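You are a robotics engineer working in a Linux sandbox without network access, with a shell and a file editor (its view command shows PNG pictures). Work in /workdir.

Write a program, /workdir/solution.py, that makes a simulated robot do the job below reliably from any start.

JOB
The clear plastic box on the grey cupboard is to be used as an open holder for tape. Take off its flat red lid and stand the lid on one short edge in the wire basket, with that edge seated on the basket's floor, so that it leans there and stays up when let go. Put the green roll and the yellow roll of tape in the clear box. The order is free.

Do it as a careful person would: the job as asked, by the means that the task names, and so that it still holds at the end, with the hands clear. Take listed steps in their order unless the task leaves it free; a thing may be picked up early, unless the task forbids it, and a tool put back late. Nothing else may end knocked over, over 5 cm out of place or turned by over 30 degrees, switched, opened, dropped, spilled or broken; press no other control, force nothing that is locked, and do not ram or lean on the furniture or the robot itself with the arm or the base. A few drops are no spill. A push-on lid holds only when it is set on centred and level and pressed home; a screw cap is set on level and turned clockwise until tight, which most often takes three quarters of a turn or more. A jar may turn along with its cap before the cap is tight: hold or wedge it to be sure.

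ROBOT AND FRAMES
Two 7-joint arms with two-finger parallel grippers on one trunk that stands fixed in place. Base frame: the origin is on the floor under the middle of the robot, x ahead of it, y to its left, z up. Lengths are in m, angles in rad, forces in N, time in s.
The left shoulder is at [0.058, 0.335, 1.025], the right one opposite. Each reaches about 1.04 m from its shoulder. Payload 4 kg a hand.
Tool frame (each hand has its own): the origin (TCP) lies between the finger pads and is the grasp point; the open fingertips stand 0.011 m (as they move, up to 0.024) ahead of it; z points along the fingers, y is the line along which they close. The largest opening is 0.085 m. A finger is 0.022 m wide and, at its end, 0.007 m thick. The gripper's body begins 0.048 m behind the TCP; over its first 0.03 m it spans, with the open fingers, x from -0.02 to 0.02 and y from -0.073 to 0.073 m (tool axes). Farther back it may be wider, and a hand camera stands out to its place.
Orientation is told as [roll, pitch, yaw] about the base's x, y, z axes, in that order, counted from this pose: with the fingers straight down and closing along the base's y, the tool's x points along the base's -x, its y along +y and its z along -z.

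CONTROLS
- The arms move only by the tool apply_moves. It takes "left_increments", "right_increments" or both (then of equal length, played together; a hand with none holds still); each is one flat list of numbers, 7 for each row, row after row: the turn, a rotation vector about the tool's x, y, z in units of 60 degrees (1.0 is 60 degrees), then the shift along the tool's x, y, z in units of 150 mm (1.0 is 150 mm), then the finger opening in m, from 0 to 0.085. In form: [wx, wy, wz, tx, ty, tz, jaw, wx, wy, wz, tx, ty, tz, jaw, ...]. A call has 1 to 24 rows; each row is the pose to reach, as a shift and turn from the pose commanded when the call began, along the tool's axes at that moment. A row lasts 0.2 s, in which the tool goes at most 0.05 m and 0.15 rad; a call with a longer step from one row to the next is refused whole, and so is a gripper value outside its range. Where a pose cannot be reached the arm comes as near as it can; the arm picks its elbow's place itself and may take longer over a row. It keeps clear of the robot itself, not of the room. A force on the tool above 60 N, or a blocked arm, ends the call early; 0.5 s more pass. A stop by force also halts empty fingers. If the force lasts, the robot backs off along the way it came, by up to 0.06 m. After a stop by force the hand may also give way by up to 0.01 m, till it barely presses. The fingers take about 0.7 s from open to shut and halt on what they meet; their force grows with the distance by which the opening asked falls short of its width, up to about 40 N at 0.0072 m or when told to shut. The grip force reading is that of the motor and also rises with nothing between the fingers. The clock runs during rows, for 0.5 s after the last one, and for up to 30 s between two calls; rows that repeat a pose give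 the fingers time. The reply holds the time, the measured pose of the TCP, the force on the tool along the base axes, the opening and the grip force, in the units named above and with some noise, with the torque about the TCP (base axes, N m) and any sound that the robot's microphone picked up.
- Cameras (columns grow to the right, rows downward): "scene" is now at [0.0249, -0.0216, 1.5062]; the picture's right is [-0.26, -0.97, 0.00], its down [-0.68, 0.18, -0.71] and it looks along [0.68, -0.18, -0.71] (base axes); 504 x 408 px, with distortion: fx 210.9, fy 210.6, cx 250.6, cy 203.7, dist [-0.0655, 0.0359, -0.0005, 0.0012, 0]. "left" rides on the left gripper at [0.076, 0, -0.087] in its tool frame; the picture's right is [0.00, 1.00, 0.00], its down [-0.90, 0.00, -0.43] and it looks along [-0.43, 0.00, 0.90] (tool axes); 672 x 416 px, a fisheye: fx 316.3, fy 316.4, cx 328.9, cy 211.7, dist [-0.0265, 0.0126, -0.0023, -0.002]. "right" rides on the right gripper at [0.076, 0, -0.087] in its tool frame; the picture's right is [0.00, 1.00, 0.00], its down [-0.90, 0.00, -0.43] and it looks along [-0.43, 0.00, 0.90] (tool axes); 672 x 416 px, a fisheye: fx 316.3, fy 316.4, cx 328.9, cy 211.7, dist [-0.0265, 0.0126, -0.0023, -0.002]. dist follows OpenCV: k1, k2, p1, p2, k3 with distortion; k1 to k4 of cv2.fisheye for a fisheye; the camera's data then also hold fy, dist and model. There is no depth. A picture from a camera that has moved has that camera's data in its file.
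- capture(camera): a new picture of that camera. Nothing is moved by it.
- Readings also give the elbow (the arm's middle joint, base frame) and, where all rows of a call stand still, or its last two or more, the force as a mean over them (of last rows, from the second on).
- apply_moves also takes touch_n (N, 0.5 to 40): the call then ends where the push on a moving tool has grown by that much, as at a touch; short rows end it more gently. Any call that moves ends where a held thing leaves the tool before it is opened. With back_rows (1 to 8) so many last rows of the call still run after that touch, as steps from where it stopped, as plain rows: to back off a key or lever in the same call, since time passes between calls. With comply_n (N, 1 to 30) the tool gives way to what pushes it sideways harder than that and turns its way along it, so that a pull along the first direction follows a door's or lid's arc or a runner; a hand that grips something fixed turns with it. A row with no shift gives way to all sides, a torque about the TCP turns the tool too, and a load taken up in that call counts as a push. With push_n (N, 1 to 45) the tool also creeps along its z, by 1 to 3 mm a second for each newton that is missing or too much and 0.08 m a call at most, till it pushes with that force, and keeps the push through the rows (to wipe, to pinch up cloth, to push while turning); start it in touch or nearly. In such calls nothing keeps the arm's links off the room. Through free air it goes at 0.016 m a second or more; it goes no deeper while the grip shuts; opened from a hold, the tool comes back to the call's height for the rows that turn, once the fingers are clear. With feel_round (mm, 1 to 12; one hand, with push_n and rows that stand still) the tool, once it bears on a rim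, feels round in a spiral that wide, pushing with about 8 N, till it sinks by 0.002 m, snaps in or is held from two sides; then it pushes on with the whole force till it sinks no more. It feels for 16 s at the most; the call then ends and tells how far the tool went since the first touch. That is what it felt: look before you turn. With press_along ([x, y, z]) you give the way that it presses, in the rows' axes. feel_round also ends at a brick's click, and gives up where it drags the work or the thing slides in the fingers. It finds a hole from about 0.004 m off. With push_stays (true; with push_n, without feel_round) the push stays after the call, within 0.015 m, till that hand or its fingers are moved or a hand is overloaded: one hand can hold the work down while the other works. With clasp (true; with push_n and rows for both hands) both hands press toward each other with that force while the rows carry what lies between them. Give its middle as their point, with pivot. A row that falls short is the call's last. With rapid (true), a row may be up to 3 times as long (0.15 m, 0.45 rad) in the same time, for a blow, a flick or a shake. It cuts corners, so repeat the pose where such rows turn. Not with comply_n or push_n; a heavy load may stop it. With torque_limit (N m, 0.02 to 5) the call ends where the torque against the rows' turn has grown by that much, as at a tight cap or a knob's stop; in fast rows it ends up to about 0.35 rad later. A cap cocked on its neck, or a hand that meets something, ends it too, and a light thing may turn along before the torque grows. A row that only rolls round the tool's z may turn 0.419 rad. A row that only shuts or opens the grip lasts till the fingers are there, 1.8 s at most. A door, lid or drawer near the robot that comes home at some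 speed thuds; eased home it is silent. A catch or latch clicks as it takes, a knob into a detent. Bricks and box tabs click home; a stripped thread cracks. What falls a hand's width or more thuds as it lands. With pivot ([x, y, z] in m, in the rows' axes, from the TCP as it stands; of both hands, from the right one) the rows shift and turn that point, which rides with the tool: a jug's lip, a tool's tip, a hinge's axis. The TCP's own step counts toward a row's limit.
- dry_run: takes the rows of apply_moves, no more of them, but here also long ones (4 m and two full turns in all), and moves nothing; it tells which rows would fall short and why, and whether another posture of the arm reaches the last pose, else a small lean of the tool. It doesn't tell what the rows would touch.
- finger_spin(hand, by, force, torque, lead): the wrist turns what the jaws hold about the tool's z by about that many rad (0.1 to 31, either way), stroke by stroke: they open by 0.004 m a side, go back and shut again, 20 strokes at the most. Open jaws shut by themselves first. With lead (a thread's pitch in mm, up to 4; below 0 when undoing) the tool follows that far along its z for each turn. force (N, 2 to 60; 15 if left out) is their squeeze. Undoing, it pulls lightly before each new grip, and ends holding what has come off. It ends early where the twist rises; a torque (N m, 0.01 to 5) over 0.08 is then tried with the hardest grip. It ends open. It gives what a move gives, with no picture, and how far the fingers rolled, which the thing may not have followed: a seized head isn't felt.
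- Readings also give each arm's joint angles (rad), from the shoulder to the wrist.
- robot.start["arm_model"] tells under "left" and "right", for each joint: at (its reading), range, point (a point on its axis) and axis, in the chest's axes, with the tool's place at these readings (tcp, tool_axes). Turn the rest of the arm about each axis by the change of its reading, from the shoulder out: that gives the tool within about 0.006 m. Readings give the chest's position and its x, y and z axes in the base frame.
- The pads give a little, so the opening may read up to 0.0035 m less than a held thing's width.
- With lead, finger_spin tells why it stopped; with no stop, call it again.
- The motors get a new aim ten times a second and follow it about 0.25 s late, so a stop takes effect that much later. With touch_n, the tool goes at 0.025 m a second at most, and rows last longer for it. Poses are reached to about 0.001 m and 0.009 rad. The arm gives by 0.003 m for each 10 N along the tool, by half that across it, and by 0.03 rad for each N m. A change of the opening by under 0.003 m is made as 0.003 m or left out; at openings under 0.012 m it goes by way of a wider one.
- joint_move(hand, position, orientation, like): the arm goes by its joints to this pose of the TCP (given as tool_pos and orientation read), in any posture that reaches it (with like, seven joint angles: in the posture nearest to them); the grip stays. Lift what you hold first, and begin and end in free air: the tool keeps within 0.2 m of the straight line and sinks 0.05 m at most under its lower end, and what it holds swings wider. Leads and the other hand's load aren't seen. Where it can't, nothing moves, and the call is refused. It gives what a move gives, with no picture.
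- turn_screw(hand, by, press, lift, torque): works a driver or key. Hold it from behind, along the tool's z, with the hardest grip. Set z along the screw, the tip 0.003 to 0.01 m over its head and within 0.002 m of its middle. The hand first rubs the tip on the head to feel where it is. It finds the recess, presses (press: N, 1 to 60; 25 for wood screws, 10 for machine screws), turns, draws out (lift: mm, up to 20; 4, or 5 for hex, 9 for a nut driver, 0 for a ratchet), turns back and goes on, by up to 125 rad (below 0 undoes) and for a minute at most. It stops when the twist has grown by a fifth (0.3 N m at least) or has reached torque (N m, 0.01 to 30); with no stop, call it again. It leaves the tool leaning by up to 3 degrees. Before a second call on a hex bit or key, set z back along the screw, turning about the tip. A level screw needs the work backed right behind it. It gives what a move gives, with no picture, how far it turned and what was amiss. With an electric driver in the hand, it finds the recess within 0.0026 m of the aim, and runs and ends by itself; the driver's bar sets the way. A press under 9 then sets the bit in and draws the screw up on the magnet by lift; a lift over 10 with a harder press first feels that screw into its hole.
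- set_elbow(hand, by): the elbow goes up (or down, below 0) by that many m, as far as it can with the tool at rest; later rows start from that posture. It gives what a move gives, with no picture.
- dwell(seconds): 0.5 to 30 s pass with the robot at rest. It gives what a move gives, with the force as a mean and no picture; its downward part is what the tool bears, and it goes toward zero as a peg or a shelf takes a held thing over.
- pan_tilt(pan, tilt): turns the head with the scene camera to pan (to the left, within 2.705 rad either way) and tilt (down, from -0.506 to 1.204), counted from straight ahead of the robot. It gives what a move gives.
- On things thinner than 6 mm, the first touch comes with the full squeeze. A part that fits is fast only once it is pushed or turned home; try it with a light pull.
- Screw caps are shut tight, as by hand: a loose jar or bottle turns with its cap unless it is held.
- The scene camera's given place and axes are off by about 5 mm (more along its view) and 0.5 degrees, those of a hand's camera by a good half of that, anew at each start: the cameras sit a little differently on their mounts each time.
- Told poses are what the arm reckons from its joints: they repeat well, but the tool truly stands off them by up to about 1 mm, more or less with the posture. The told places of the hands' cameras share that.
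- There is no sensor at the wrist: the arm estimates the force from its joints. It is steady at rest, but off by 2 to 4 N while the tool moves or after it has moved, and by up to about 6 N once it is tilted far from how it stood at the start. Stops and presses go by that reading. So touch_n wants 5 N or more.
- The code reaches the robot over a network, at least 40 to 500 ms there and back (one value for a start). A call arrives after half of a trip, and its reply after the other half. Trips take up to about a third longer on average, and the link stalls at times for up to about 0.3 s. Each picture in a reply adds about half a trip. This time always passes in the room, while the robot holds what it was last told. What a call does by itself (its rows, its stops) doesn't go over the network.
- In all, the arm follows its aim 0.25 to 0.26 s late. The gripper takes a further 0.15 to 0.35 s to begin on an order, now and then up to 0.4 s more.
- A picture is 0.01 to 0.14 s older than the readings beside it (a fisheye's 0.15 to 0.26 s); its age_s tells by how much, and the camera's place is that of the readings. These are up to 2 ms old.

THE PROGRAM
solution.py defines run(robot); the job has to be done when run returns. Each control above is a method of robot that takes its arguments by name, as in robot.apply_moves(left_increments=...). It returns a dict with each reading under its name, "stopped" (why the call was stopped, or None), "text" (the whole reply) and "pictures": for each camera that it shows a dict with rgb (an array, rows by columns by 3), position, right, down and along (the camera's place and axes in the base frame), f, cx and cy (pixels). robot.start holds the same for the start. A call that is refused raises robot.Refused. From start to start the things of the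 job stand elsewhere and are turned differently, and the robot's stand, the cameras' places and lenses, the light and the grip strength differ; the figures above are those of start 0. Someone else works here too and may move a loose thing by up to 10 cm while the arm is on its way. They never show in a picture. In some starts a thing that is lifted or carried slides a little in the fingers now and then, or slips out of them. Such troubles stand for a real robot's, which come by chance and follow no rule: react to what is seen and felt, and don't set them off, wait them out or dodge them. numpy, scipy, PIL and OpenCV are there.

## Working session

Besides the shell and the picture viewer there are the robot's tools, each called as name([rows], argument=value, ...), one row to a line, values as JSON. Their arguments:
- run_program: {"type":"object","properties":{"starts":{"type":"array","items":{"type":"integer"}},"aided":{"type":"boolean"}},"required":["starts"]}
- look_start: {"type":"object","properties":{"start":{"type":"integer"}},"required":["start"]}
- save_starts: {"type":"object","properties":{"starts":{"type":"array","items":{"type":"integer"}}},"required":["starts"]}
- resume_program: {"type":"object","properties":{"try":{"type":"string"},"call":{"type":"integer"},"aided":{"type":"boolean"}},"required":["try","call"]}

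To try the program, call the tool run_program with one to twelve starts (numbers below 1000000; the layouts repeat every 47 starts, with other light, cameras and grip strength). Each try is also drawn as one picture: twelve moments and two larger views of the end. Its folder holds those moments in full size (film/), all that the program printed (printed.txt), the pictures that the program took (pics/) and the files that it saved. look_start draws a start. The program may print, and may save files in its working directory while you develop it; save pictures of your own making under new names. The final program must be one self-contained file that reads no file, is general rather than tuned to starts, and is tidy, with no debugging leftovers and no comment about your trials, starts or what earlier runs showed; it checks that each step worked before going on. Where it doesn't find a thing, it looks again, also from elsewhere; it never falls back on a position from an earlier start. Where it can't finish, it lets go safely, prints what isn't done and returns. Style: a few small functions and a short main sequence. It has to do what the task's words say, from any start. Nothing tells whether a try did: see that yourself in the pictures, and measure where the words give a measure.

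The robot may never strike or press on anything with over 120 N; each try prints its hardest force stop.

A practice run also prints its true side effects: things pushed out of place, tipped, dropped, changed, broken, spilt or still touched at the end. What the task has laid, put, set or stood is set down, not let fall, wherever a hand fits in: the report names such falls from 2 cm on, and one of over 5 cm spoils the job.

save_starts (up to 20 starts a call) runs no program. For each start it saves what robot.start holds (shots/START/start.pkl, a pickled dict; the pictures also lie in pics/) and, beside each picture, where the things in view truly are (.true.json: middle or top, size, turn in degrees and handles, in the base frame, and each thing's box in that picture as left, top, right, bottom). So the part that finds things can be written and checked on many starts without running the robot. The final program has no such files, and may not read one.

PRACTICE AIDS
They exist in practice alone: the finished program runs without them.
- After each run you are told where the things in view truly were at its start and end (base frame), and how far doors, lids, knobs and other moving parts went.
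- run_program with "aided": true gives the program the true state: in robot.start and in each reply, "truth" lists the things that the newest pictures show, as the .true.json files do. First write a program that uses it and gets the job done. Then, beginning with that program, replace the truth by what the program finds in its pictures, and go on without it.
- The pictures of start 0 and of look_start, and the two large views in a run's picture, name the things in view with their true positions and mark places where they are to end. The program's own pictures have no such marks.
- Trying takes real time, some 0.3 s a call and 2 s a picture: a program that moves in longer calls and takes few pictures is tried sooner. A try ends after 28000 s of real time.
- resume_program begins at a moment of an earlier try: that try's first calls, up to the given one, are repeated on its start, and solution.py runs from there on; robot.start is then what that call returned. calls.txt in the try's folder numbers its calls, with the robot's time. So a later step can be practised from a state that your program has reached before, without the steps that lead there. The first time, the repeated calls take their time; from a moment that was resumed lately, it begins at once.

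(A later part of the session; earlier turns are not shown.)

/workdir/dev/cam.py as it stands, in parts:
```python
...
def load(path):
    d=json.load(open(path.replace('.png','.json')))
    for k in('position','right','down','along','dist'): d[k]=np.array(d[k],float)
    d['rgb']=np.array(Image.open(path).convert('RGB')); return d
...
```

```bash
cd /workdir && ls && ls src dev && cat src/a_base.py && cat src/b_vision.py
```

```text
dev
ls_true.py
m.png
pics
runs
sheet0.png
sheet12.png
sheet24.png
shots
solution.py
src
start0
dev:
cam.py
data.py
draw.py
dyn.py
e1.py
e10.py
e11.py
e12.py
e13.py
e14.py
e15.py
e16.py
e17.py
e18.py
e19.py
e2.py
e20.py
e21.py
e22.py
e3.py
e30.py
e4.py
e5.py
e6.py
e7.py
e8.py
e9.py
fit.py
fit2.py
grid2.py
lib0.py
mont.py
path.py
pr.sh
srch.py
srch2.py
t_bk.py
t_cal.py
t_model.py
t_pad.py

src:
a_base.py
b_vision.py
c_arm.py
"""Takes the lid off the clear box, stands it in the wire basket and puts both rolls of tape in the box.

Poses are 4x4 matrices in the base frame; lengths are in m and angles in degrees unless named otherwise.
"""
from itertools import product

import cv2
import numpy as np
from numpy.linalg import inv, norm
from scipy.ndimage import gaussian_filter, map_coordinates, uniform_filter, uniform_filter1d
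from scipy.optimize import least_squares, minimize
from scipy.spatial import ConvexHull
from scipy.spatial.transform import Rotation

TOP = 0.80  # height of the cupboard's top
HANDS = ("left", "right")
OTHER = {"left": "right", "right": "left"}
OPEN = 0.085


class Failed(Exception):
    """A step did not work."""


# ---------------------------------------------------------------- poses

def pose(place=(0, 0, 0), axes=np.eye(3)):
    matrix = np.eye(4)
    matrix[:3, :3], matrix[:3, 3] = axes, place
    return matrix


def shift(x=0.0, y=0.0, z=0.0):
    return pose((x, y, z))


def turn(axes, *angles):
    """Successive turns about the named axes of the moving frame."""
    return pose(axes=Rotation.from_euler(axes.upper(), angles if axes[1:] else angles[0], degrees=True).as_matrix())


def nudge(step):
    """Six numbers, a shift and a rotation vector in rad, as a pose."""
    return pose(step[:3], Rotation.from_rotvec(step[3:]).as_matrix())


def difference(start, end):
    """The six numbers that lead from one pose to another, in the axes of the first."""
    step = inv(start) @ end
    return np.r_[step[:3, 3], Rotation.from_matrix(step[:3, :3]).as_rotvec()]


def apply(matrix, points):
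    return np.asarray(points) @ matrix[:3, :3].T + matrix[:3, 3]


def heading(vector):
    return np.degrees(np.arctan2(vector[1], vector[0]))


def flat(place, yaw=0.0):
    """A level pose on the cupboard's top."""
    return shift(place[0], place[1], TOP) @ turn("z", yaw)


def aim(yaw, pitch, roll=0.0):
    """Tool axes with the fingers along that heading, pitched down, and the camera on top for no roll."""
    return turn("zyz", yaw, 90 + pitch, 180 + roll)


# ---------------------------------------------------------------- pictures

def rounded(half_x, half_y, radius, z):
    angle = np.radians(np.concatenate([np.linspace(a + 0.01, a + 89.99, 8) for a in (0, 90, 180, 270)]))
    ring = np.column_stack([np.cos(angle), np.sin(angle)])
    return np.column_stack([np.sign(ring) * [half_x - radius, half_y - radius] + radius * ring, np.full(32, z)])


# The lid's frame: origin in the middle of its top face, x along its length, z out of that face.
LID = [np.vstack([rounded(0.079, 0.043, 0.024, 0), rounded(0.0853, 0.0493, 0.03, -0.004),
                  rounded(0.085, 0.049, 0.03, -0.018)])]
LID += [np.array(list(product((end * 0.084, end * 0.086), (-0.024, 0.024), (-0.006, -0.0275)))) for end in (-1, 1)]
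LID_ON_BOX = shift(z=0.068)
ROLL = [np.vstack([rounded(0.031, 0.031, 0.031, 0), rounded(0.031, 0.031, 0.031, 0.019)])]
COLOURS = {"red": (lambda r, g, b: r - np.maximum(g, b), 0.17),
           "green": (lambda r, g, b: g - np.maximum(r, b), 0.11),
           "yellow": (lambda r, g, b: np.minimum(r, g) - b, 0.17)}


class Picture:
    """A picture with its camera: x to the right, y down, z along the view."""

    def __init__(self, data):
        rgb = cv2.GaussianBlur(np.asarray(data["rgb"], np.float32), (0, 0), 0.6)
        cast = np.median(rgb[np.ptp(rgb, axis=2) < 0.3 * rgb.max(axis=2) - 8], axis=0)
        self.rgb = rgb * (cast.mean() / cast)
        self.grey = np.log(self.rgb.mean(axis=2) + 10)
        self.pose = pose(data["position"], np.column_stack([data["right"], data["down"], data["along"]]))
        self.focal, self.centre = np.array([data["f"], data["fy"]]), np.array([data["cx"], data["cy"]])
        self.dist, self.fisheye = np.array(data["dist"], float), data["model"] == "fisheye"

    def bend(self, angle):
        """Distance from the picture's centre, in focal lengths, of a ray at that angle to the view."""
        if self.fisheye:
            return angle * np.polyval([*self.dist[::-1], 1], angle ** 2)
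        radius = np.tan(np.minimum(angle, 1.2))
        return radius * np.polyval([*self.dist[[4, 1, 0]], 1], radius ** 2)

    def pixels(self, points):
        local = apply(inv(self.pose), points)
        radius = norm(local[..., :2], axis=-1, keepdims=True) + 1e-9
        angle = np.minimum(np.arctan2(radius, local[..., 2:]), 1.5)
        return local[..., :2] / radius * self.bend(angle) * self.focal + self.centre

    def rays(self, pixels):
        offset = (np.asarray(pixels, float) - self.centre) / self.focal
        radius, table = norm(offset, axis=-1, keepdims=True) + 1e-9, np.linspace(0, 1.3, 400)
        angle = np.interp(radius, self.bend(table), table)
        return np.concatenate([offset / radius * np.sin(angle), np.cos(angle)], axis=-1) @ self.pose[:3, :3].T

    def on_level(self, pixels, z):
        rays, eye = self.rays(pixels), self.pose[:3, 3]
        return eye + rays * (z - eye[2]) / np.minimum(rays[..., 2:], -1e-3)

    def sample(self, image, points):
        pixels = self.pixels(points)
        return map_coordinates(image, [pixels[..., 1], pixels[..., 0]], order=1, mode="nearest")

    def mask(self, colour):
        measure, level = COLOURS[colour]
        return measure(*self.rgb.transpose(2, 0, 1)) > level * (self.rgb.sum(axis=2) + 30)

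    def outlines(self, colour):
        """The outer borders, in pixels, of the patches of that colour, taken where it is half as strong."""
        mask, strength = self.mask(colour).astype(np.float32), COLOURS[colour][0](*self.rgb.transpose(2, 0, 1))
        near = np.ones((7, 7))
        excess = strength - (cv2.dilate(strength, near) + cv2.erode(strength, near)) / 2
        excess += 300 * (cv2.erode(mask, near[2:, 2:]) + cv2.dilate(mask, near[2:, 2:]) - 1)
        inside = (cv2.resize(excess, None, fx=3, fy=3) > 0).astype(np.uint8)
        borders = cv2.findContours(inside, cv2.RETR_EXTERNAL, cv2.CHAIN_APPROX_NONE)[0]
        return [(border[::4, 0] - 1) / 3 for border in borders if cv2.contourArea(border) > 300]


def pad_edges():
    """Points on the edges of the open finger pads (tool frame), and a small step to the brighter side of each."""
    edges = [((10.2, 44, -23), (10.2, 44, 8), (0, 0.5, 0)), ((-11.4, 42.6, -22), (-11.4, 42.6, 7), (-1, 0, 0)),
             ((-8, 42.6, 11.3), (8, 42.6, 11.3), (0, 0, 1)), ((10.2, 45, -25.8), (10.2, 49, -25.8), (0, 0, 0.6)),
             ((10.2, 49.4, -23), (10.2, 49.4, -3), (0, -0.5, 0))]
    lines = [(np.linspace(a, b, 8) * side, np.tile(step, (8, 1)) * side)
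             for a, b, step in edges for side in ([1, 1, 1], [1, -1, 1])]
    return [np.vstack(part) / 1000 for part in zip(*lines)]


def mount_error(picture, tool):
    """How a hand's camera truly sits, from where it shows the open fingers: a correction in its own axes."""
    points, steps = pad_edges()
    sides = apply(inv(picture.pose) @ tool, np.array([points + steps, points - steps]))
    spread = np.array([0.002, 0.002, 0.004, 0.002, 0.002, 0.005])

    def cost(errors, grey):
        seen = np.array([apply(picture.pose @ inv(nudge(error * spread)), sides) for error in errors])
        bright, dark = picture.sample(grey, seen).transpose(1, 0, 2)
        return 0.1 * (np.array(errors) ** 2).sum(axis=1) - np.tanh(3 * (bright - dark)).sum(axis=1)

    grid = np.array([[*place, 0, 0, 0] for place in product(np.arange(-3.6, 3.7, 0.45), repeat=3)])
    best = grid[cost(grid, gaussian_filter(picture.grey, 1.2)).argmin()]
    best = minimize(lambda error: cost([error], picture.grey)[0], best, method="Nelder-Mead",
                    options={"initial_simplex": best + 0.3 * np.eye(7, 6)}).x
    return nudge(best * spread)


def fit_outline(views, parts, guess, spread):
    """Moves a body of convex parts onto its outlines in (picture, pixels) views.

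    spread tells how far each of its six coordinates may be off. Returns the pose and the share of the outline
    that fits it.
    """
    planes = []
    for picture, pixels in views:
        eye, to = picture.pose[:3, 3], guess[:3, 3] - picture.pose[:3, 3]
        facing = inv(pose(eye) @ aim(heading(to), -np.degrees(np.arcsin(to[2] / norm(to)))))
        rays = picture.rays(pixels) @ facing[:3, :3].T
        planes.append((facing, rays[:, :2] / np.maximum(rays[:, 2:], 0.05), picture.focal[0]))

    def gaps(step):
        found = []
        for facing, border, focal in planes:
            corners = [apply(facing @ guess @ nudge(step * spread), part) for part in parts]
            hulls = [ConvexHull(c[:, :2] / np.maximum(c[:, 2:], 0.01)).equations for c in corners]
            found.append(focal * np.min([(border @ h[:, :2].T + h[:, 2]).max(axis=1) for h in hulls], axis=0))
        return np.concatenate(found)

    step = np.zeros(6)
    for scale in (8, 1):
        step = least_squares(lambda s: np.r_[gaps(s), s], step, loss="cauchy", f_scale=scale, max_nfev=25,
                             x_scale="jac", ftol=1e-4).x
    return guess @ nudge(step * spread), np.mean(np.abs(gaps(step)) < 1.5)


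def grid(frame, xs, ys):
    return apply(frame, np.stack([*np.meshgrid(xs, ys), np.zeros((len(ys), len(xs)))], axis=-1))


def fine_pattern(picture):
    """1 where the picture shows fine grey detail, such as wires."""
    detail = gaussian_filter(np.abs(picture.grey - gaussian_filter(picture.grey, 1.5)), 1.0)
    coloured = np.ptp(picture.rgb, axis=2) > 0.35 * picture.rgb.max(axis=2) + 5
    black = uniform_filter(picture.grey, 3) < np.median(picture.grey) - 0.9
    grey = cv2.dilate((coloured | black).astype(np.uint8), np.ones((5, 5))) == 0
    return (grey & (detail > 0.004 + 1.8 * np.median(detail[grey]))).astype(float)


def basket_guess(picture, room):
    """The place on the cupboard that looks most like wire mesh."""
    points = grid(room @ shift(z=0.02), np.arange(-0.34, 0.42, 0.002), np.arange(-0.21, 0.24, 0.002))
    mesh = picture.sample(fine_pattern(picture), points) * ~inside(CLEANER, apply(inv(room), points), 0.02)
    mesh = gaussian_filter(uniform_filter(mesh, 35, mode="constant"), 5)
    return points[np.unravel_index(mesh.argmax(), mesh.shape)]


def fit_basket(picture, place):
    """Finds the basket within 3 cm of a place by its rim, handle and mesh. Returns its pose and the match."""
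    steps, pattern = np.arange(-100, 101) / 1000, fine_pattern(picture)

    def at(image, dx=0, dy=0):
        return image[70 + dy:131 + dy, 70 + dx:131 + dx]

    def wires(image, axis, length):
        ridge = image - (np.roll(image, 3, axis) + np.roll(image, -3, axis)) / 2
        return uniform_filter1d(np.clip(ridge, -0.15, 0.15), length, 1 - axis)

    def match(yaw):
        floor, rim, bar = (grid(flat(place, yaw) @ shift(z=z), steps, steps) for z in (0.006, 0.031, 0.0585))
        grey, mesh = picture.sample(picture.grey, rim), picture.sample(pattern, rim) * picture.sample(pattern, floor)
        sides, ends, handle = wires(grey, 0, 115), wires(grey, 1, 67), wires(picture.sample(picture.grey, bar), 1, 57)
        score = 1.5 * (at(sides, dy=35) + at(sides, dy=-35)) + at(ends, 59) + at(ends, -59) + at(handle)
        score += at(3 * uniform_filter(np.abs(ends), (5, 117)) + 1.5 * uniform_filter(mesh, (73, 121)))
        row, column = np.unravel_index(score.argmax(), score.shape)
        return score.max(), yaw, steps[70 + column], steps[70 + row]

    rough = max(map(match, np.arange(0, 180, 3)))[1]
    score, yaw, x, y = max(map(match, rough + np.arange(-3, 3.1, 0.5)))
    return flat(place, yaw) @ shift(x, y), score


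def inside(block, points, margin=0.0):
    low, high = np.array(block)
    return ((points > low - margin) & (points < high + margin)).all(axis=-1)


CLEANER = ((0.27, -0.085, 0), (0.63, 0.105, 0.15))
```

```bash
cd /workdir && cat src/c_arm.py && cat dev/lib0.py && cat dev/e30.py
```

```text
# ---------------------------------------------------------------- arm model

SHOULDER = {"left": np.array([0.06, 0.33, 1.025]), "right": np.array([0.06, -0.33, 1.025])}
SENSE = {"left": np.array([-1, 1, 1, 1, 1, 1, 1]), "right": np.array([1, 1, -1, 1, -1, 1, -1])}
LIMITS = np.array([3.054, 2.199, 3.054, 2.53, 3.054, 2.042, 3.054])
LINKS = (0.4208, 0.3143, 0.3095)
CAMERA = shift(0.076, 0, -0.087) @ turn("yz", -25.57, 90)


def joint_pair(swing, bend):
    cs, ss, cb, sb = np.cos(swing), np.sin(swing), np.cos(bend), np.sin(bend)
    return np.array([[cs * cb, -ss, cs * sb], [ss * cb, cs, ss * sb], [-sb, 0, cb]])


def forward(hand, joints):
    """The shoulder, elbow, wrist and TCP at these joint angles, and the tool's pose."""
    q, axes, places = joints * SENSE[hand], np.eye(3), [SHOULDER[hand]]
    for i, length in enumerate(LINKS):
        axes = axes @ joint_pair(q[2 * i], q[2 * i + 1])
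        places.append(places[-1] + length * axes[:, 2])
    return places, pose(places[-1], axes @ joint_pair(q[6] + np.pi, 0))


def inverse(hand, tool, swivel, flip):
    """Joint angles for a pose, with the elbow swung outward by swivel (rad) and the wrist bent either way."""
    reach = tool[:3, 3] - LINKS[2] * tool[:3, 2] - SHOULDER[hand]
    span = norm(reach)
    along = (LINKS[0] ** 2 - LINKS[1] ** 2 + span ** 2) / (2 * span)
    toward = joint_pair(np.arctan2(reach[1], reach[0]), np.arccos(reach[2] / span))
    aside = np.sqrt(max(LINKS[0] ** 2 - along ** 2, 1e-6))
    elbow = toward @ [-aside * np.cos(swivel), -SENSE[hand][0] * aside * np.sin(swivel), along]
    axes, q = np.eye(3), []
    for link, sign in ((elbow, 1), (reach - elbow, 1), (tool[:3, 2], -1 if flip else 1)):
        x, y, z = axes.T @ link
        q += [np.arctan2(sign * y, sign * x), sign * np.arctan2(np.hypot(x, y), z)]
        axes = axes @ joint_pair(*q[-2:])
    x, y, _ = -axes.T @ tool[:3, 0]
    return np.array([*q, np.arctan2(y, x)]) * SENSE[hand]


def spare_reach(hand, tools):
    return min(0.731 - norm(tool[:3, 3] - LINKS[2] * tool[:3, 2] - SHOULDER[hand]) for tool in tools)


def tip(jaw):
    """How far the fingertips stand ahead of the TCP at that opening."""
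    return np.sqrt(0.0575 ** 2 - (jaw / 2 - 0.0056) ** 2) - 0.033


def gripper_balls(jaw):
    """The hand as balls (x, y, z, radius) in the tool's frame."""
    half, end = jaw / 2, tip(jaw)
    finger = [(0.0075, half + 0.0035, end - 0.0035, 0.0035), (0.005, half + 0.0065, end - 0.02, 0.0065),
              (0.003, half + 0.011, end - 0.036, 0.011), (0.006, half + 0.018, end - 0.05, 0.014),
              (0.004, half / 2 + 0.036, end - 0.07, 0.014), (0.002, 0.051 + jaw / 10, -0.066 - jaw / 5, 0.012)]
    body = [(0, 0, z, 0.04) for z in (-0.1, -0.13)] + [(0, 0, z, 0.047) for z in (-0.18, -0.22, -0.26)]
    body += [(0.08, 0, -0.102, 0.024), (0.058, 0.025, -0.17, 0.027), (0.058, -0.025, -0.17, 0.027),
             (-0.058, 0, -0.115, 0.027)]
    return np.vstack([np.array(finger) * [x, y, 1, 1] for x in (-1, 1) for y in (-1, 1)] + [body])


import numpy as np, cv2, pickle
from scipy.spatial.transform import Rotation as Rot
R0=np.diag([-1.,1.,-1.])
UP=np.array([0,0,1.])
def unit(v):
    v=np.asarray(v,float); return v/np.linalg.norm(v)
def pose_of(r,h):
    return np.array(r[h+'_tool_pos']), Rot.from_euler('xyz',r[h+'_orientation']).as_matrix()@R0
def frame(z,x):
    z=unit(z); x=unit(np.asarray(x,float)-z*(np.asarray(x,float)@z)); return np.column_stack([x,np.cross(z,x),z])
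def rpy(R): return Rot.from_matrix(R@R0).as_euler('xyz').tolist()
def hdir(a): return np.array([np.cos(a),np.sin(a),0.])
CAM_P=np.array([0.076,0,-0.087]); CAM_Z=unit([-0.43,0,0.90])
class Bot:
    def __init__(s,robot):
        s.robot=robot; s.r=robot.start; s.jaw={h:min(0.085,s.r[h+'_grip_width']) for h in('left','right')}
        s.cmd={h:pose_of(s.r,h) for h in('left','right')}
    def pose(s,h): return pose_of(s.r,h)
    def rows(s,h,p,R,jaw,v=0.045,w=0.14):
        p0,Ra=s.cmd[h]
        d=Ra.T@(p-p0); rv=Rot.from_matrix(Ra.T@R).as_rotvec()
        n=max(1,int(np.ceil(max(np.linalg.norm(d)/v,np.linalg.norm(rv)/w))))
        return d,rv,n
    def move(s,h,p=None,R=None,jaw=None,v=0.045,w=0.14,hold=0,**kw):
        p=s.cmd[h][0] if p is None else np.array(p,float); R=s.cmd[h][1] if R is None else R
        if jaw is not None: s.jaw[h]=jaw
        while True:
            d,rv,n=s.rows(h,p,R,s.jaw[h],v,w)
            m=min(n,24-hold); rows=[]
            for i in list(range(1,m+1))+[m]*hold:
                rows+=list(rv*i/n/(np.pi/3))+list(d*i/n/0.15)+[s.jaw[h]]
            s.r=s.robot.apply_moves(**{h+'_increments':[float(x) for x in rows]},**kw)
            p0,Ra=s.cmd[h]
            s.cmd[h]=(p0+Ra@d*m/n,Ra@Rot.from_rotvec(rv*m/n).as_matrix())
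            pm,Rm=s.pose(h)
            err=np.linalg.norm(pm-s.cmd[h][0]); ae=np.linalg.norm(Rot.from_matrix(Rm.T@s.cmd[h][1]).as_rotvec())
            print(f"move {h} t={s.r['t']} p={pm.round(4)} err={err:.4f} ae={ae:.3f} F={s.r[h+'_wrist_force']} T={s.r[h+'_ft_torque']} w={s.r[h+'_grip_width']} gf={s.r[h+'_gripper_force']} stop={s.r['stopped']} q={s.r[h+'_joint angles']}")
            if s.r['stopped'] or err>0.008 or ae>0.08:
                print('   STOP',s.r['stopped'],'err',round(err,4),round(ae,3),s.r[h+'_joint angles'])
                s.cmd[h]=(pm,Rm); return False
            if m==n: return True
    def jmove(s,h,p,R,like=None):
        kw={} if like is None else {'like':[float(x) for x in like]}
        s.r=s.robot.joint_move(hand=h,position=[float(x) for x in p],orientation=rpy(R),**kw)
        s.cmd[h]=s.pose(h)
        print(f"jmove {h} t={s.r['t']} p={s.cmd[h][0].round(4)} stop={s.r['stopped']} q={s.r[h+'_joint angles']}")
    def snap(s,c):
        r=s.robot.capture(camera=c); return r['pictures'][c]
def look_pose(target,cam_dir,dist,up_hint):
    """tool pose whose camera looks along cam_dir at target, tool x toward up_hint"""
    c=frame(cam_dir,up_hint)
    a=np.arctan2(0.43,0.90)
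    R=c@Rot.from_rotvec([0,a,0]).as_matrix()
    return np.array(target)-unit(cam_dir)*dist-R@CAM_P,R
def show(b,names=('lid','store box','wire basket'),cam=None):
    r=b.r
    if cam: r=b.robot.capture(camera=cam)
    for t in r.get('truth',[]):
        if t['name'] in names: print('      ',t['name'],t['centre'],t['size'],'yaw',t['yaw'],'tilt',t['tilt'],t['foot_top_z'],{k:v for k,v in t.items() if k not in('name','centre','size','yaw','tilt','foot_top_z','box')})
    return {t['name']:t for t in r.get('truth',[])}
def rot(axis,a): return Rot.from_rotvec(unit(axis)*a).as_matrix()
SH={'left':np.array([0.06,0.33,1.025]),'right':np.array([0.06,-0.33,1.025])}
SG={'left':np.array([-1,1,1,1,1,1,1]),'right':np.array([1,1,-1,1,-1,1,-1])}
L1,L2,L3=0.4208,0.3143,0.3095
LIM=np.array([3.054,2.199,3.054,2.53,3.054,2.042,3.054])
def _zy(Rp,d,flip=False):
    l=Rp.T@d; a=np.arctan2(l[1],l[0]); b=np.arccos(np.clip(l[2],-1,1))
    if flip: a,b=a-np.pi*np.sign(a),-b
    ca,sa,cb,sb=np.cos(a),np.sin(a),np.cos(b),np.sin(b)
    return a,b,Rp@np.array([[ca*cb,-sa,ca*sb],[sa*cb,ca,sa*sb],[-sb,0,cb]])
def ik(h,p,R,sw,flip):
    W=p-L3*R[:,2]; v=W-SH[h]; D=np.linalg.norm(v)
    if D>L1+L2-1e-4: return None
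    v=v/D; a=(L1*L1-L2*L2+D*D)/(2*D); r=np.sqrt(max(L1*L1-a*a,0))
    up=unit(UP-v*v[2]); out=np.cross(up,v)*(1 if h=='left' else -1)
    E=SH[h]+a*v+r*(np.cos(sw)*up+np.sin(sw)*out)
    q1,q2,Ra=_zy(np.eye(3),unit(E-SH[h])); q3,q4,Rb=_zy(Ra,unit(W-E)); q5,q6,Rc=_zy(Rb,R[:,2],flip)
    x=Rc.T@(-R[:,0]); q7=np.arctan2(x[1],x[0])
    return np.array([q1,q2,q3,q4,q5,q6,q7])*SG[h]
def posture(h,poses,sws=(0,0.3,0.6,-0.3,0.9)):
    best=None
    for sw in sws:
        for flip in(False,True):
            Q=[ik(h,p,R,sw,flip) for p,R in poses]
            if any(q is None for q in Q): return None
            Q=np.unwrap(np.array(Q),axis=0)
            m=min((LIM-np.abs(Q)).min(),0.7)-0.3*abs(sw-0.2)
            if best is None or m>best[0]: best=(m,Q[0],sw,flip)
    return best
def goto(b,h,p,R,then=()):
    m=posture(h,[(p,R)]+list(then))
    print('  posture',None if m is None else (round(m[0],2),m[1].round(2),m[2:]))
    b.jmove(h,p,R,m[1])
R00=np.array([[1,0,0],[0,0,-1],[0,1,0.]])
def lid_in_basket(bk,x):
    """x: mm,mm,mm,yaw,lean,tilt -> lid frame (origin mid of the foot edge on the top face; a,b,c)"""
    B=rot(UP,bk[1]); R=B@Rot.from_euler('ZXY',np.radians(x[3:6])).as_matrix()@R00
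    return np.array([bk[0][0],bk[0][1],0.8])+B@np.array(x[:3])/1000,R
def tool_for(L,G):
    return L[0]+L[1]@G[0],L[1]@G[1]
def tr(b,cam=None):
    r=b.robot.capture(camera=cam) if cam else b.r
    T={t['name']:t for t in r['truth']}
    return ' | '.join(f"{k} {T[k]['centre']} y{T[k]['yaw']} t{T[k]['tilt']} {T[k]['foot_top_z']}" for k in('lid','wire basket') if k in T)
QUIET=[False]
_print=print
def print(*a,**k):
    if QUIET[0] and isinstance(a[0],str) and (a[0].startswith('move') or a[0].startswith('   TEXT')): return
    _print(*a,**k)
def lid_level(t,sign=1):
    c=np.array(t['centre']); c[2]=t['foot_top_z'][1]; u=hdir(np.radians(t['yaw']))*sign
    return c-0.085*u,np.column_stack([np.cross(u,-UP),u,-UP])
def rel(L,T): return L[1].T@(T[0]-L[0]),L[1].T@T[1]
def lid_from(T,G):
    R=T[1]@G[1].T; return T[0]-R@G[0],R
def look(b,h,target,dist,pitch,yaw=None):
    v=np.array(target)-SH[h]; a=np.arctan2(v[1],v[0]) if yaw is None else yaw
    d=hdir(a)*np.cos(np.radians(pitch))-UP*np.sin(np.radians(pitch))
    for k in range(8):
        p,R=look_pose(target,d,dist,hdir(a)+UP)
        if posture(h,[(p,R)]) is not None and np.linalg.norm(p-L3*R[:,2]-SH[h])<0.72: break
        pitch-=5; d=hdir(a)*np.cos(np.radians(pitch))-UP*np.sin(np.radians(pitch))
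    try: goto(b,h,p,R)
    except Exception as e: print('REFUSED',e)
def run(robot):
    b=Bot(robot); T={t['name']:t for t in b.r['truth']}; log=[]
    def snap(c):
        r=robot.capture(camera=c); log.append((c,r['pictures'][c],r['truth'])); return {t['name']:t for t in r['truth']}
    c=np.array(T['lid']['centre']); c[2]=0.8; a=np.radians(T['lid']['yaw']); u=hdir(a); n=hdir(a-np.pi/2)
    look(b,'right',c-0.22*u-0.04*n,0.38,65)
    look(b,'left',c+0.08*u,0.38,65)
    T.update(snap('left')); snap('right'); snap('scene')
    k=np.array(T['wire basket']['centre'])
    look(b,'left',k,0.22,60); snap('left')
    pickle.dump(log,open('log.pkl','wb'))
```

```bash
cd /workdir && cat dev/e22.py; echo ------; cat dev/e21.py; echo -----; cat dev/t_cal.py; echo ----; cat dev/data.py dev/draw.py dev/pr.sh dev/mont.py; ls runs | tail -50; python -c "
import json;d=json.load(open('shots/0/pics/000_scene.true.json')) if 0 else None"; ls shots/0 shots/0/pics
```

```text
G0=(np.array([-0.048,0.1267,0.0086]),np.array([[0.017,0.0072,0.9998],[0.9999,-0.0001,-0.017],[-0.0,1.0,-0.0072]]))
def flip(x): return [-x[0],-x[1],x[2],x[3]+180,x[4],x[5]]
def truth(b,name): return [t for t in b.r['truth'] if t['name']==name][0]
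def regauge(b,h,G,bk):
    from scipy.optimize import brentq
    b.move(h,*tool_for(lid_in_basket(bk,[-35,0,85,61,0,12]),G),hold=2); t=truth(b,'lid'); L=lid_from(b.pose(h),G)
    ext=t['foot_top_z'][1]-t['foot_top_z'][0]
    f=lambda a:np.abs((L[1]@rot(UP,a))[2])@[0.098,0.17,0.017]-ext
    a=min(np.radians(np.arange(-11,11,0.1)),key=lambda a:abs(f(a))); R=L[1]@rot(UP,a)
    G=rel((np.array(t['centre'])-R@[0,0.085,0.0085],R),b.pose(h)); print('  regauge',np.degrees(a).round(1),G[0].round(4)); return G
def state(b):
    t=truth(b,'lid'); k=truth(b,'wire basket'); q=rot(UP,-np.radians(k['yaw']))@(np.array(t['centre'])-[k['centre'][0],k['centre'][1],0.8])*1000
    return f"c {q.round(0)} tilt {90-t['tilt']} yaw {(t['yaw']-k['yaw'])%360} foot {t['foot_top_z']} bk {k['centre']} {k['yaw']} {k['tilt']}"
def run(robot):
    b=Bot(robot); b.jaw={'left':0.04,'right':0.0}; h='right'; QUIET[0]=True; G=G0
    for S,M,F in PATHS:
        k=truth(b,'wire basket'); bk=(k['centre'],np.radians(k['yaw']-180)); print('POSE',F)
        G=regauge(b,h,G,bk)
        at=lambda x:tool_for(lid_in_basket(bk,flip(x)),G)
        b.move(h,*at(S)); b.move(h,*at(M),v=0.005,w=0.03,hold=2); F0=np.array(b.r[h+'_wrist_force'])
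        b.move(h,*at(F),v=0.004,w=0.03,hold=2); print('  at F',state(b),(b.r[h+'_wrist_force']-F0).round(1))
        b.move(h,b.cmd[h][0]-0.002*UP,v=0.001,hold=2); print('  -2  ',state(b),(b.r[h+'_wrist_force']-F0).round(1))
        for j in(0.021,0.03,0.045,0.06,0.075):
            b.move(h,jaw=j,hold=1); print('  jaw',j,state(b))
        b.r=robot.dwell(seconds=8); print('  dwell',state(b)); b.snap('left')
        for j in(0.06,0.045,0.03,0.02,0.0): b.move(h,jaw=j)
        b.move(h,*at(M),v=0.004,w=0.03); b.move(h,*at(S),v=0.005,w=0.03)
        if b.r[h+'_grip_width']<0.01: print('lost'); return
------
G=(np.array([-0.048,0.1267,0.0086]),np.array([[0.017,0.0072,0.9998],[0.9999,-0.0001,-0.017],[-0.0,1.0,-0.0072]]))
bk=((0.876,0.01),np.radians(136-180))
def run(robot):
    b=Bot(robot); b.jaw={'left':0.04,'right':0.0}; h='right'; QUIET[0]=True
    L=lid_in_basket(bk,X)
    def at(s): return tool_for((L[0]+L[1][:,1]*s/1000,L[1]),G)
    b.move(h,*at(60)); b.move(h,*at(22),v=0.01,hold=2); F0=np.array(b.r[h+'_wrist_force'])
    for s in (14,8,4,2,0,-1.5,-3,-4.5,-6):
        b.move(h,*at(s),v=0.002,hold=2); F=np.array(b.r[h+'_wrist_force'])-F0
        Lm=lid_from(b.pose(h),G)
        print(s,F.round(1),(Lm[0]+Lm[1]@[0,0.085,0.0085]).round(4),tr(b))
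        if F[2]>FMAX: break
    b.snap('left')
    for j in(0.021,0.028,0.04,0.06):
        b.move(h,jaw=j,hold=2); print('jaw',j,tr(b))
    p,R=b.cmd[h]; b.move(h,p-0.06*R[:,2],v=0.02); print(tr(b,'left')); b.r=robot.dwell(seconds=5); print(tr(b,h))
    b.move('left',*look_pose([0.865,0.02,0.82],[0.75,-0.35,-0.55],0.15,UP)); b.snap('left')
-----
import sys,time; sys.path.insert(0,'/workdir/dev')
from data import logs
exec(open('/workdir/src/a_base.py').read()+open('/workdir/src/b_vision.py').read())
np.set_printoptions(suppress=True,linewidth=200,precision=1)
CAM=pose([0.076,0,-0.087],np.column_stack([[0,1,0],[-0.9021,0,-0.4316],[-0.4316,0,0.9021]]))
LEVEL=np.array([0.02,0.02,1e-5,1e-5,1e-5,0.2])
if __name__=='__main__':
  E=[];O=[]
  for s,P,T in logs('027_*'):
    true=flat(T['lid']['centre'],T['lid']['yaw'])@LID_ON_BOX; out=[]
    for i in(0,1,3):
        p=Picture(P[i]); t0=time.time(); m=mount_error(p,p.pose@inv(CAM)); t1=time.time()-t0
        d=difference(np.eye(4),m)*[1e3,1e3,1e3,57.3,57.3,57.3]; out.append(f'{d}')
        if i==3: continue
        O.append(d)
        o=max(p.outlines('red'),key=len); e=[]
        for k in range(2):
            L,q=fit_outline([(p,o)],LID,true,LEVEL); e.append((difference(true,L)*[1e3,1e3,1e3,57.3,57.3,57.3])[[0,1,5]]); 
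            if k==0: p.pose=p.pose@m
        L2,q2=fit_outline([(p,o)],LID,true,np.array([.02,.02,.02,1e-5,1e-5,.2]))
        E.append(np.r_[e[0],e[1],(L2[2,3]-true[2,3])*1e3]); out.append(f'{e[0]}->{e[1]} z{E[-1][-1]:.1f} q{q:.2f}')
    print(s,*out)
  E=np.array(E); O=np.array(O); print(t1,O.mean(0),O.std(0))
  for k in(0,1): print(E[k::2].mean(0),E[k::2].std(0))
----
import pickle,glob,numpy as np,sys
sys.path.insert(0,'/workdir/dev')
from cam import *
def logs(pat):
    for d in sorted(glob.glob(f'/workdir/runs/{pat}'),key=lambda s:int(s.split('start')[1])):
        L=pickle.load(open(d+'/log.pkl','rb')); T={}
        for c,p,t in L:
            for k in('position','right','down','along','dist'): p[k]=np.array(p[k],float)
            for x in t: T[x['name']+(str(x['centre']) if 'tape' in x['name'] else '')]=x
        yield int(d.split('start')[1]),[p for c,p,t in L],T
from PIL import Image
def crop(p,pts,parts=(),L=None,K=5,pad=14,size=None):
    lo=np.maximum(pts.min(0)-pad,0).astype(int); hi=(pts.max(0)+pad).astype(int)
    if size: K=size/max(hi-lo)
    im=np.clip(p.rgb[lo[1]:hi[1],lo[0]:hi[0]],0,255).astype(np.uint8); im=cv2.resize(im,None,fx=K,fy=K,interpolation=cv2.INTER_CUBIC)
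    f=lambda q:((q-lo+.5)*K).astype(np.int32)
    for q in f(pts): cv2.circle(im,tuple(q.tolist()),1,(0,255,255),-1)
    for part in parts:
        W=apply(L,part); to=L[:3,3]-p.pose[:3,3]; F=inv(pose(p.pose[:3,3])@aim(heading(to),-np.degrees(np.arcsin(to[2]/norm(to))))); c=apply(F,W)
        v=ConvexHull(c[:,:2]/c[:,2:]).vertices; W=W[np.r_[v,v[0]]]; W=np.vstack([np.linspace(a,b,8) for a,b in zip(W,W[1:])])
        cv2.polylines(im,[f(p.pixels(W))],False,(255,255,0),1)
    return im
def sheet(ims,cols,out='/workdir/m.png'):
    w=max(i.shape[1] for i in ims); h=max(i.shape[0] for i in ims); M=np.zeros((h*((len(ims)+cols-1)//cols),w*cols,3),np.uint8)
    for k,i in enumerate(ims): M[k//cols*h:k//cols*h+i.shape[0],k%cols*w:k%cols*w+i.shape[1]]=i
    Image.fromarray(M).save(out)
#!/bin/bash
grep -v "TEXT" $1/printed.txt | sed 's/\[0.162, 0.09, 0.061\]//; s/\[0.17, 0.098, 0.017\]//; s/\[0.124, 0.077, 0.06\]//; s/ q=.*//; s/ {}//; s/stop=None//' | cut -c1-220
import sys
from PIL import Image
def mont(files,out,cols=2,scale=1):
    ims=[Image.open(f).convert('RGB') for f in files]
    w=max(i.width for i in ims); h=max(i.height for i in ims)
    w2,h2=int(w*scale),int(h*scale)
    rows=(len(ims)+cols-1)//cols
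    M=Image.new('RGB',(w2*cols,h2*rows))
    for k,i in enumerate(ims): M.paste(i.resize((int(i.width*scale),int(i.height*scale)),Image.LANCZOS),((k%cols)*w2,(k//cols)*h2))
    M.save(out)
if __name__=='__main__':
    mont(sys.argv[4:],sys.argv[1],int(sys.argv[2]),float(sys.argv[3]))
003_start0
004_start27
005_start20
006_start20
007_start13
008_start13
009_start20
010_start13
011_start13
012_start13
013_start13
014_start13
015_start27
016_start27
017_start27
018_start27
019_start13
020_start13
021_start13
022_start13
023_start13
024_start13
025_start13
026_start13
027_start0
027_start1
027_start13
027_start15
027_start17
027_start20
027_start22
027_start27
027_start29
027_start3
027_start6
027_start9
shots/0:
pics
start.pkl

shots/0/pics:
000_left.json
000_left.png
000_left.true.json
000_right.json
000_right.png
000_right.true.json
000_scene.json
000_scene.png
000_scene.true.json
```

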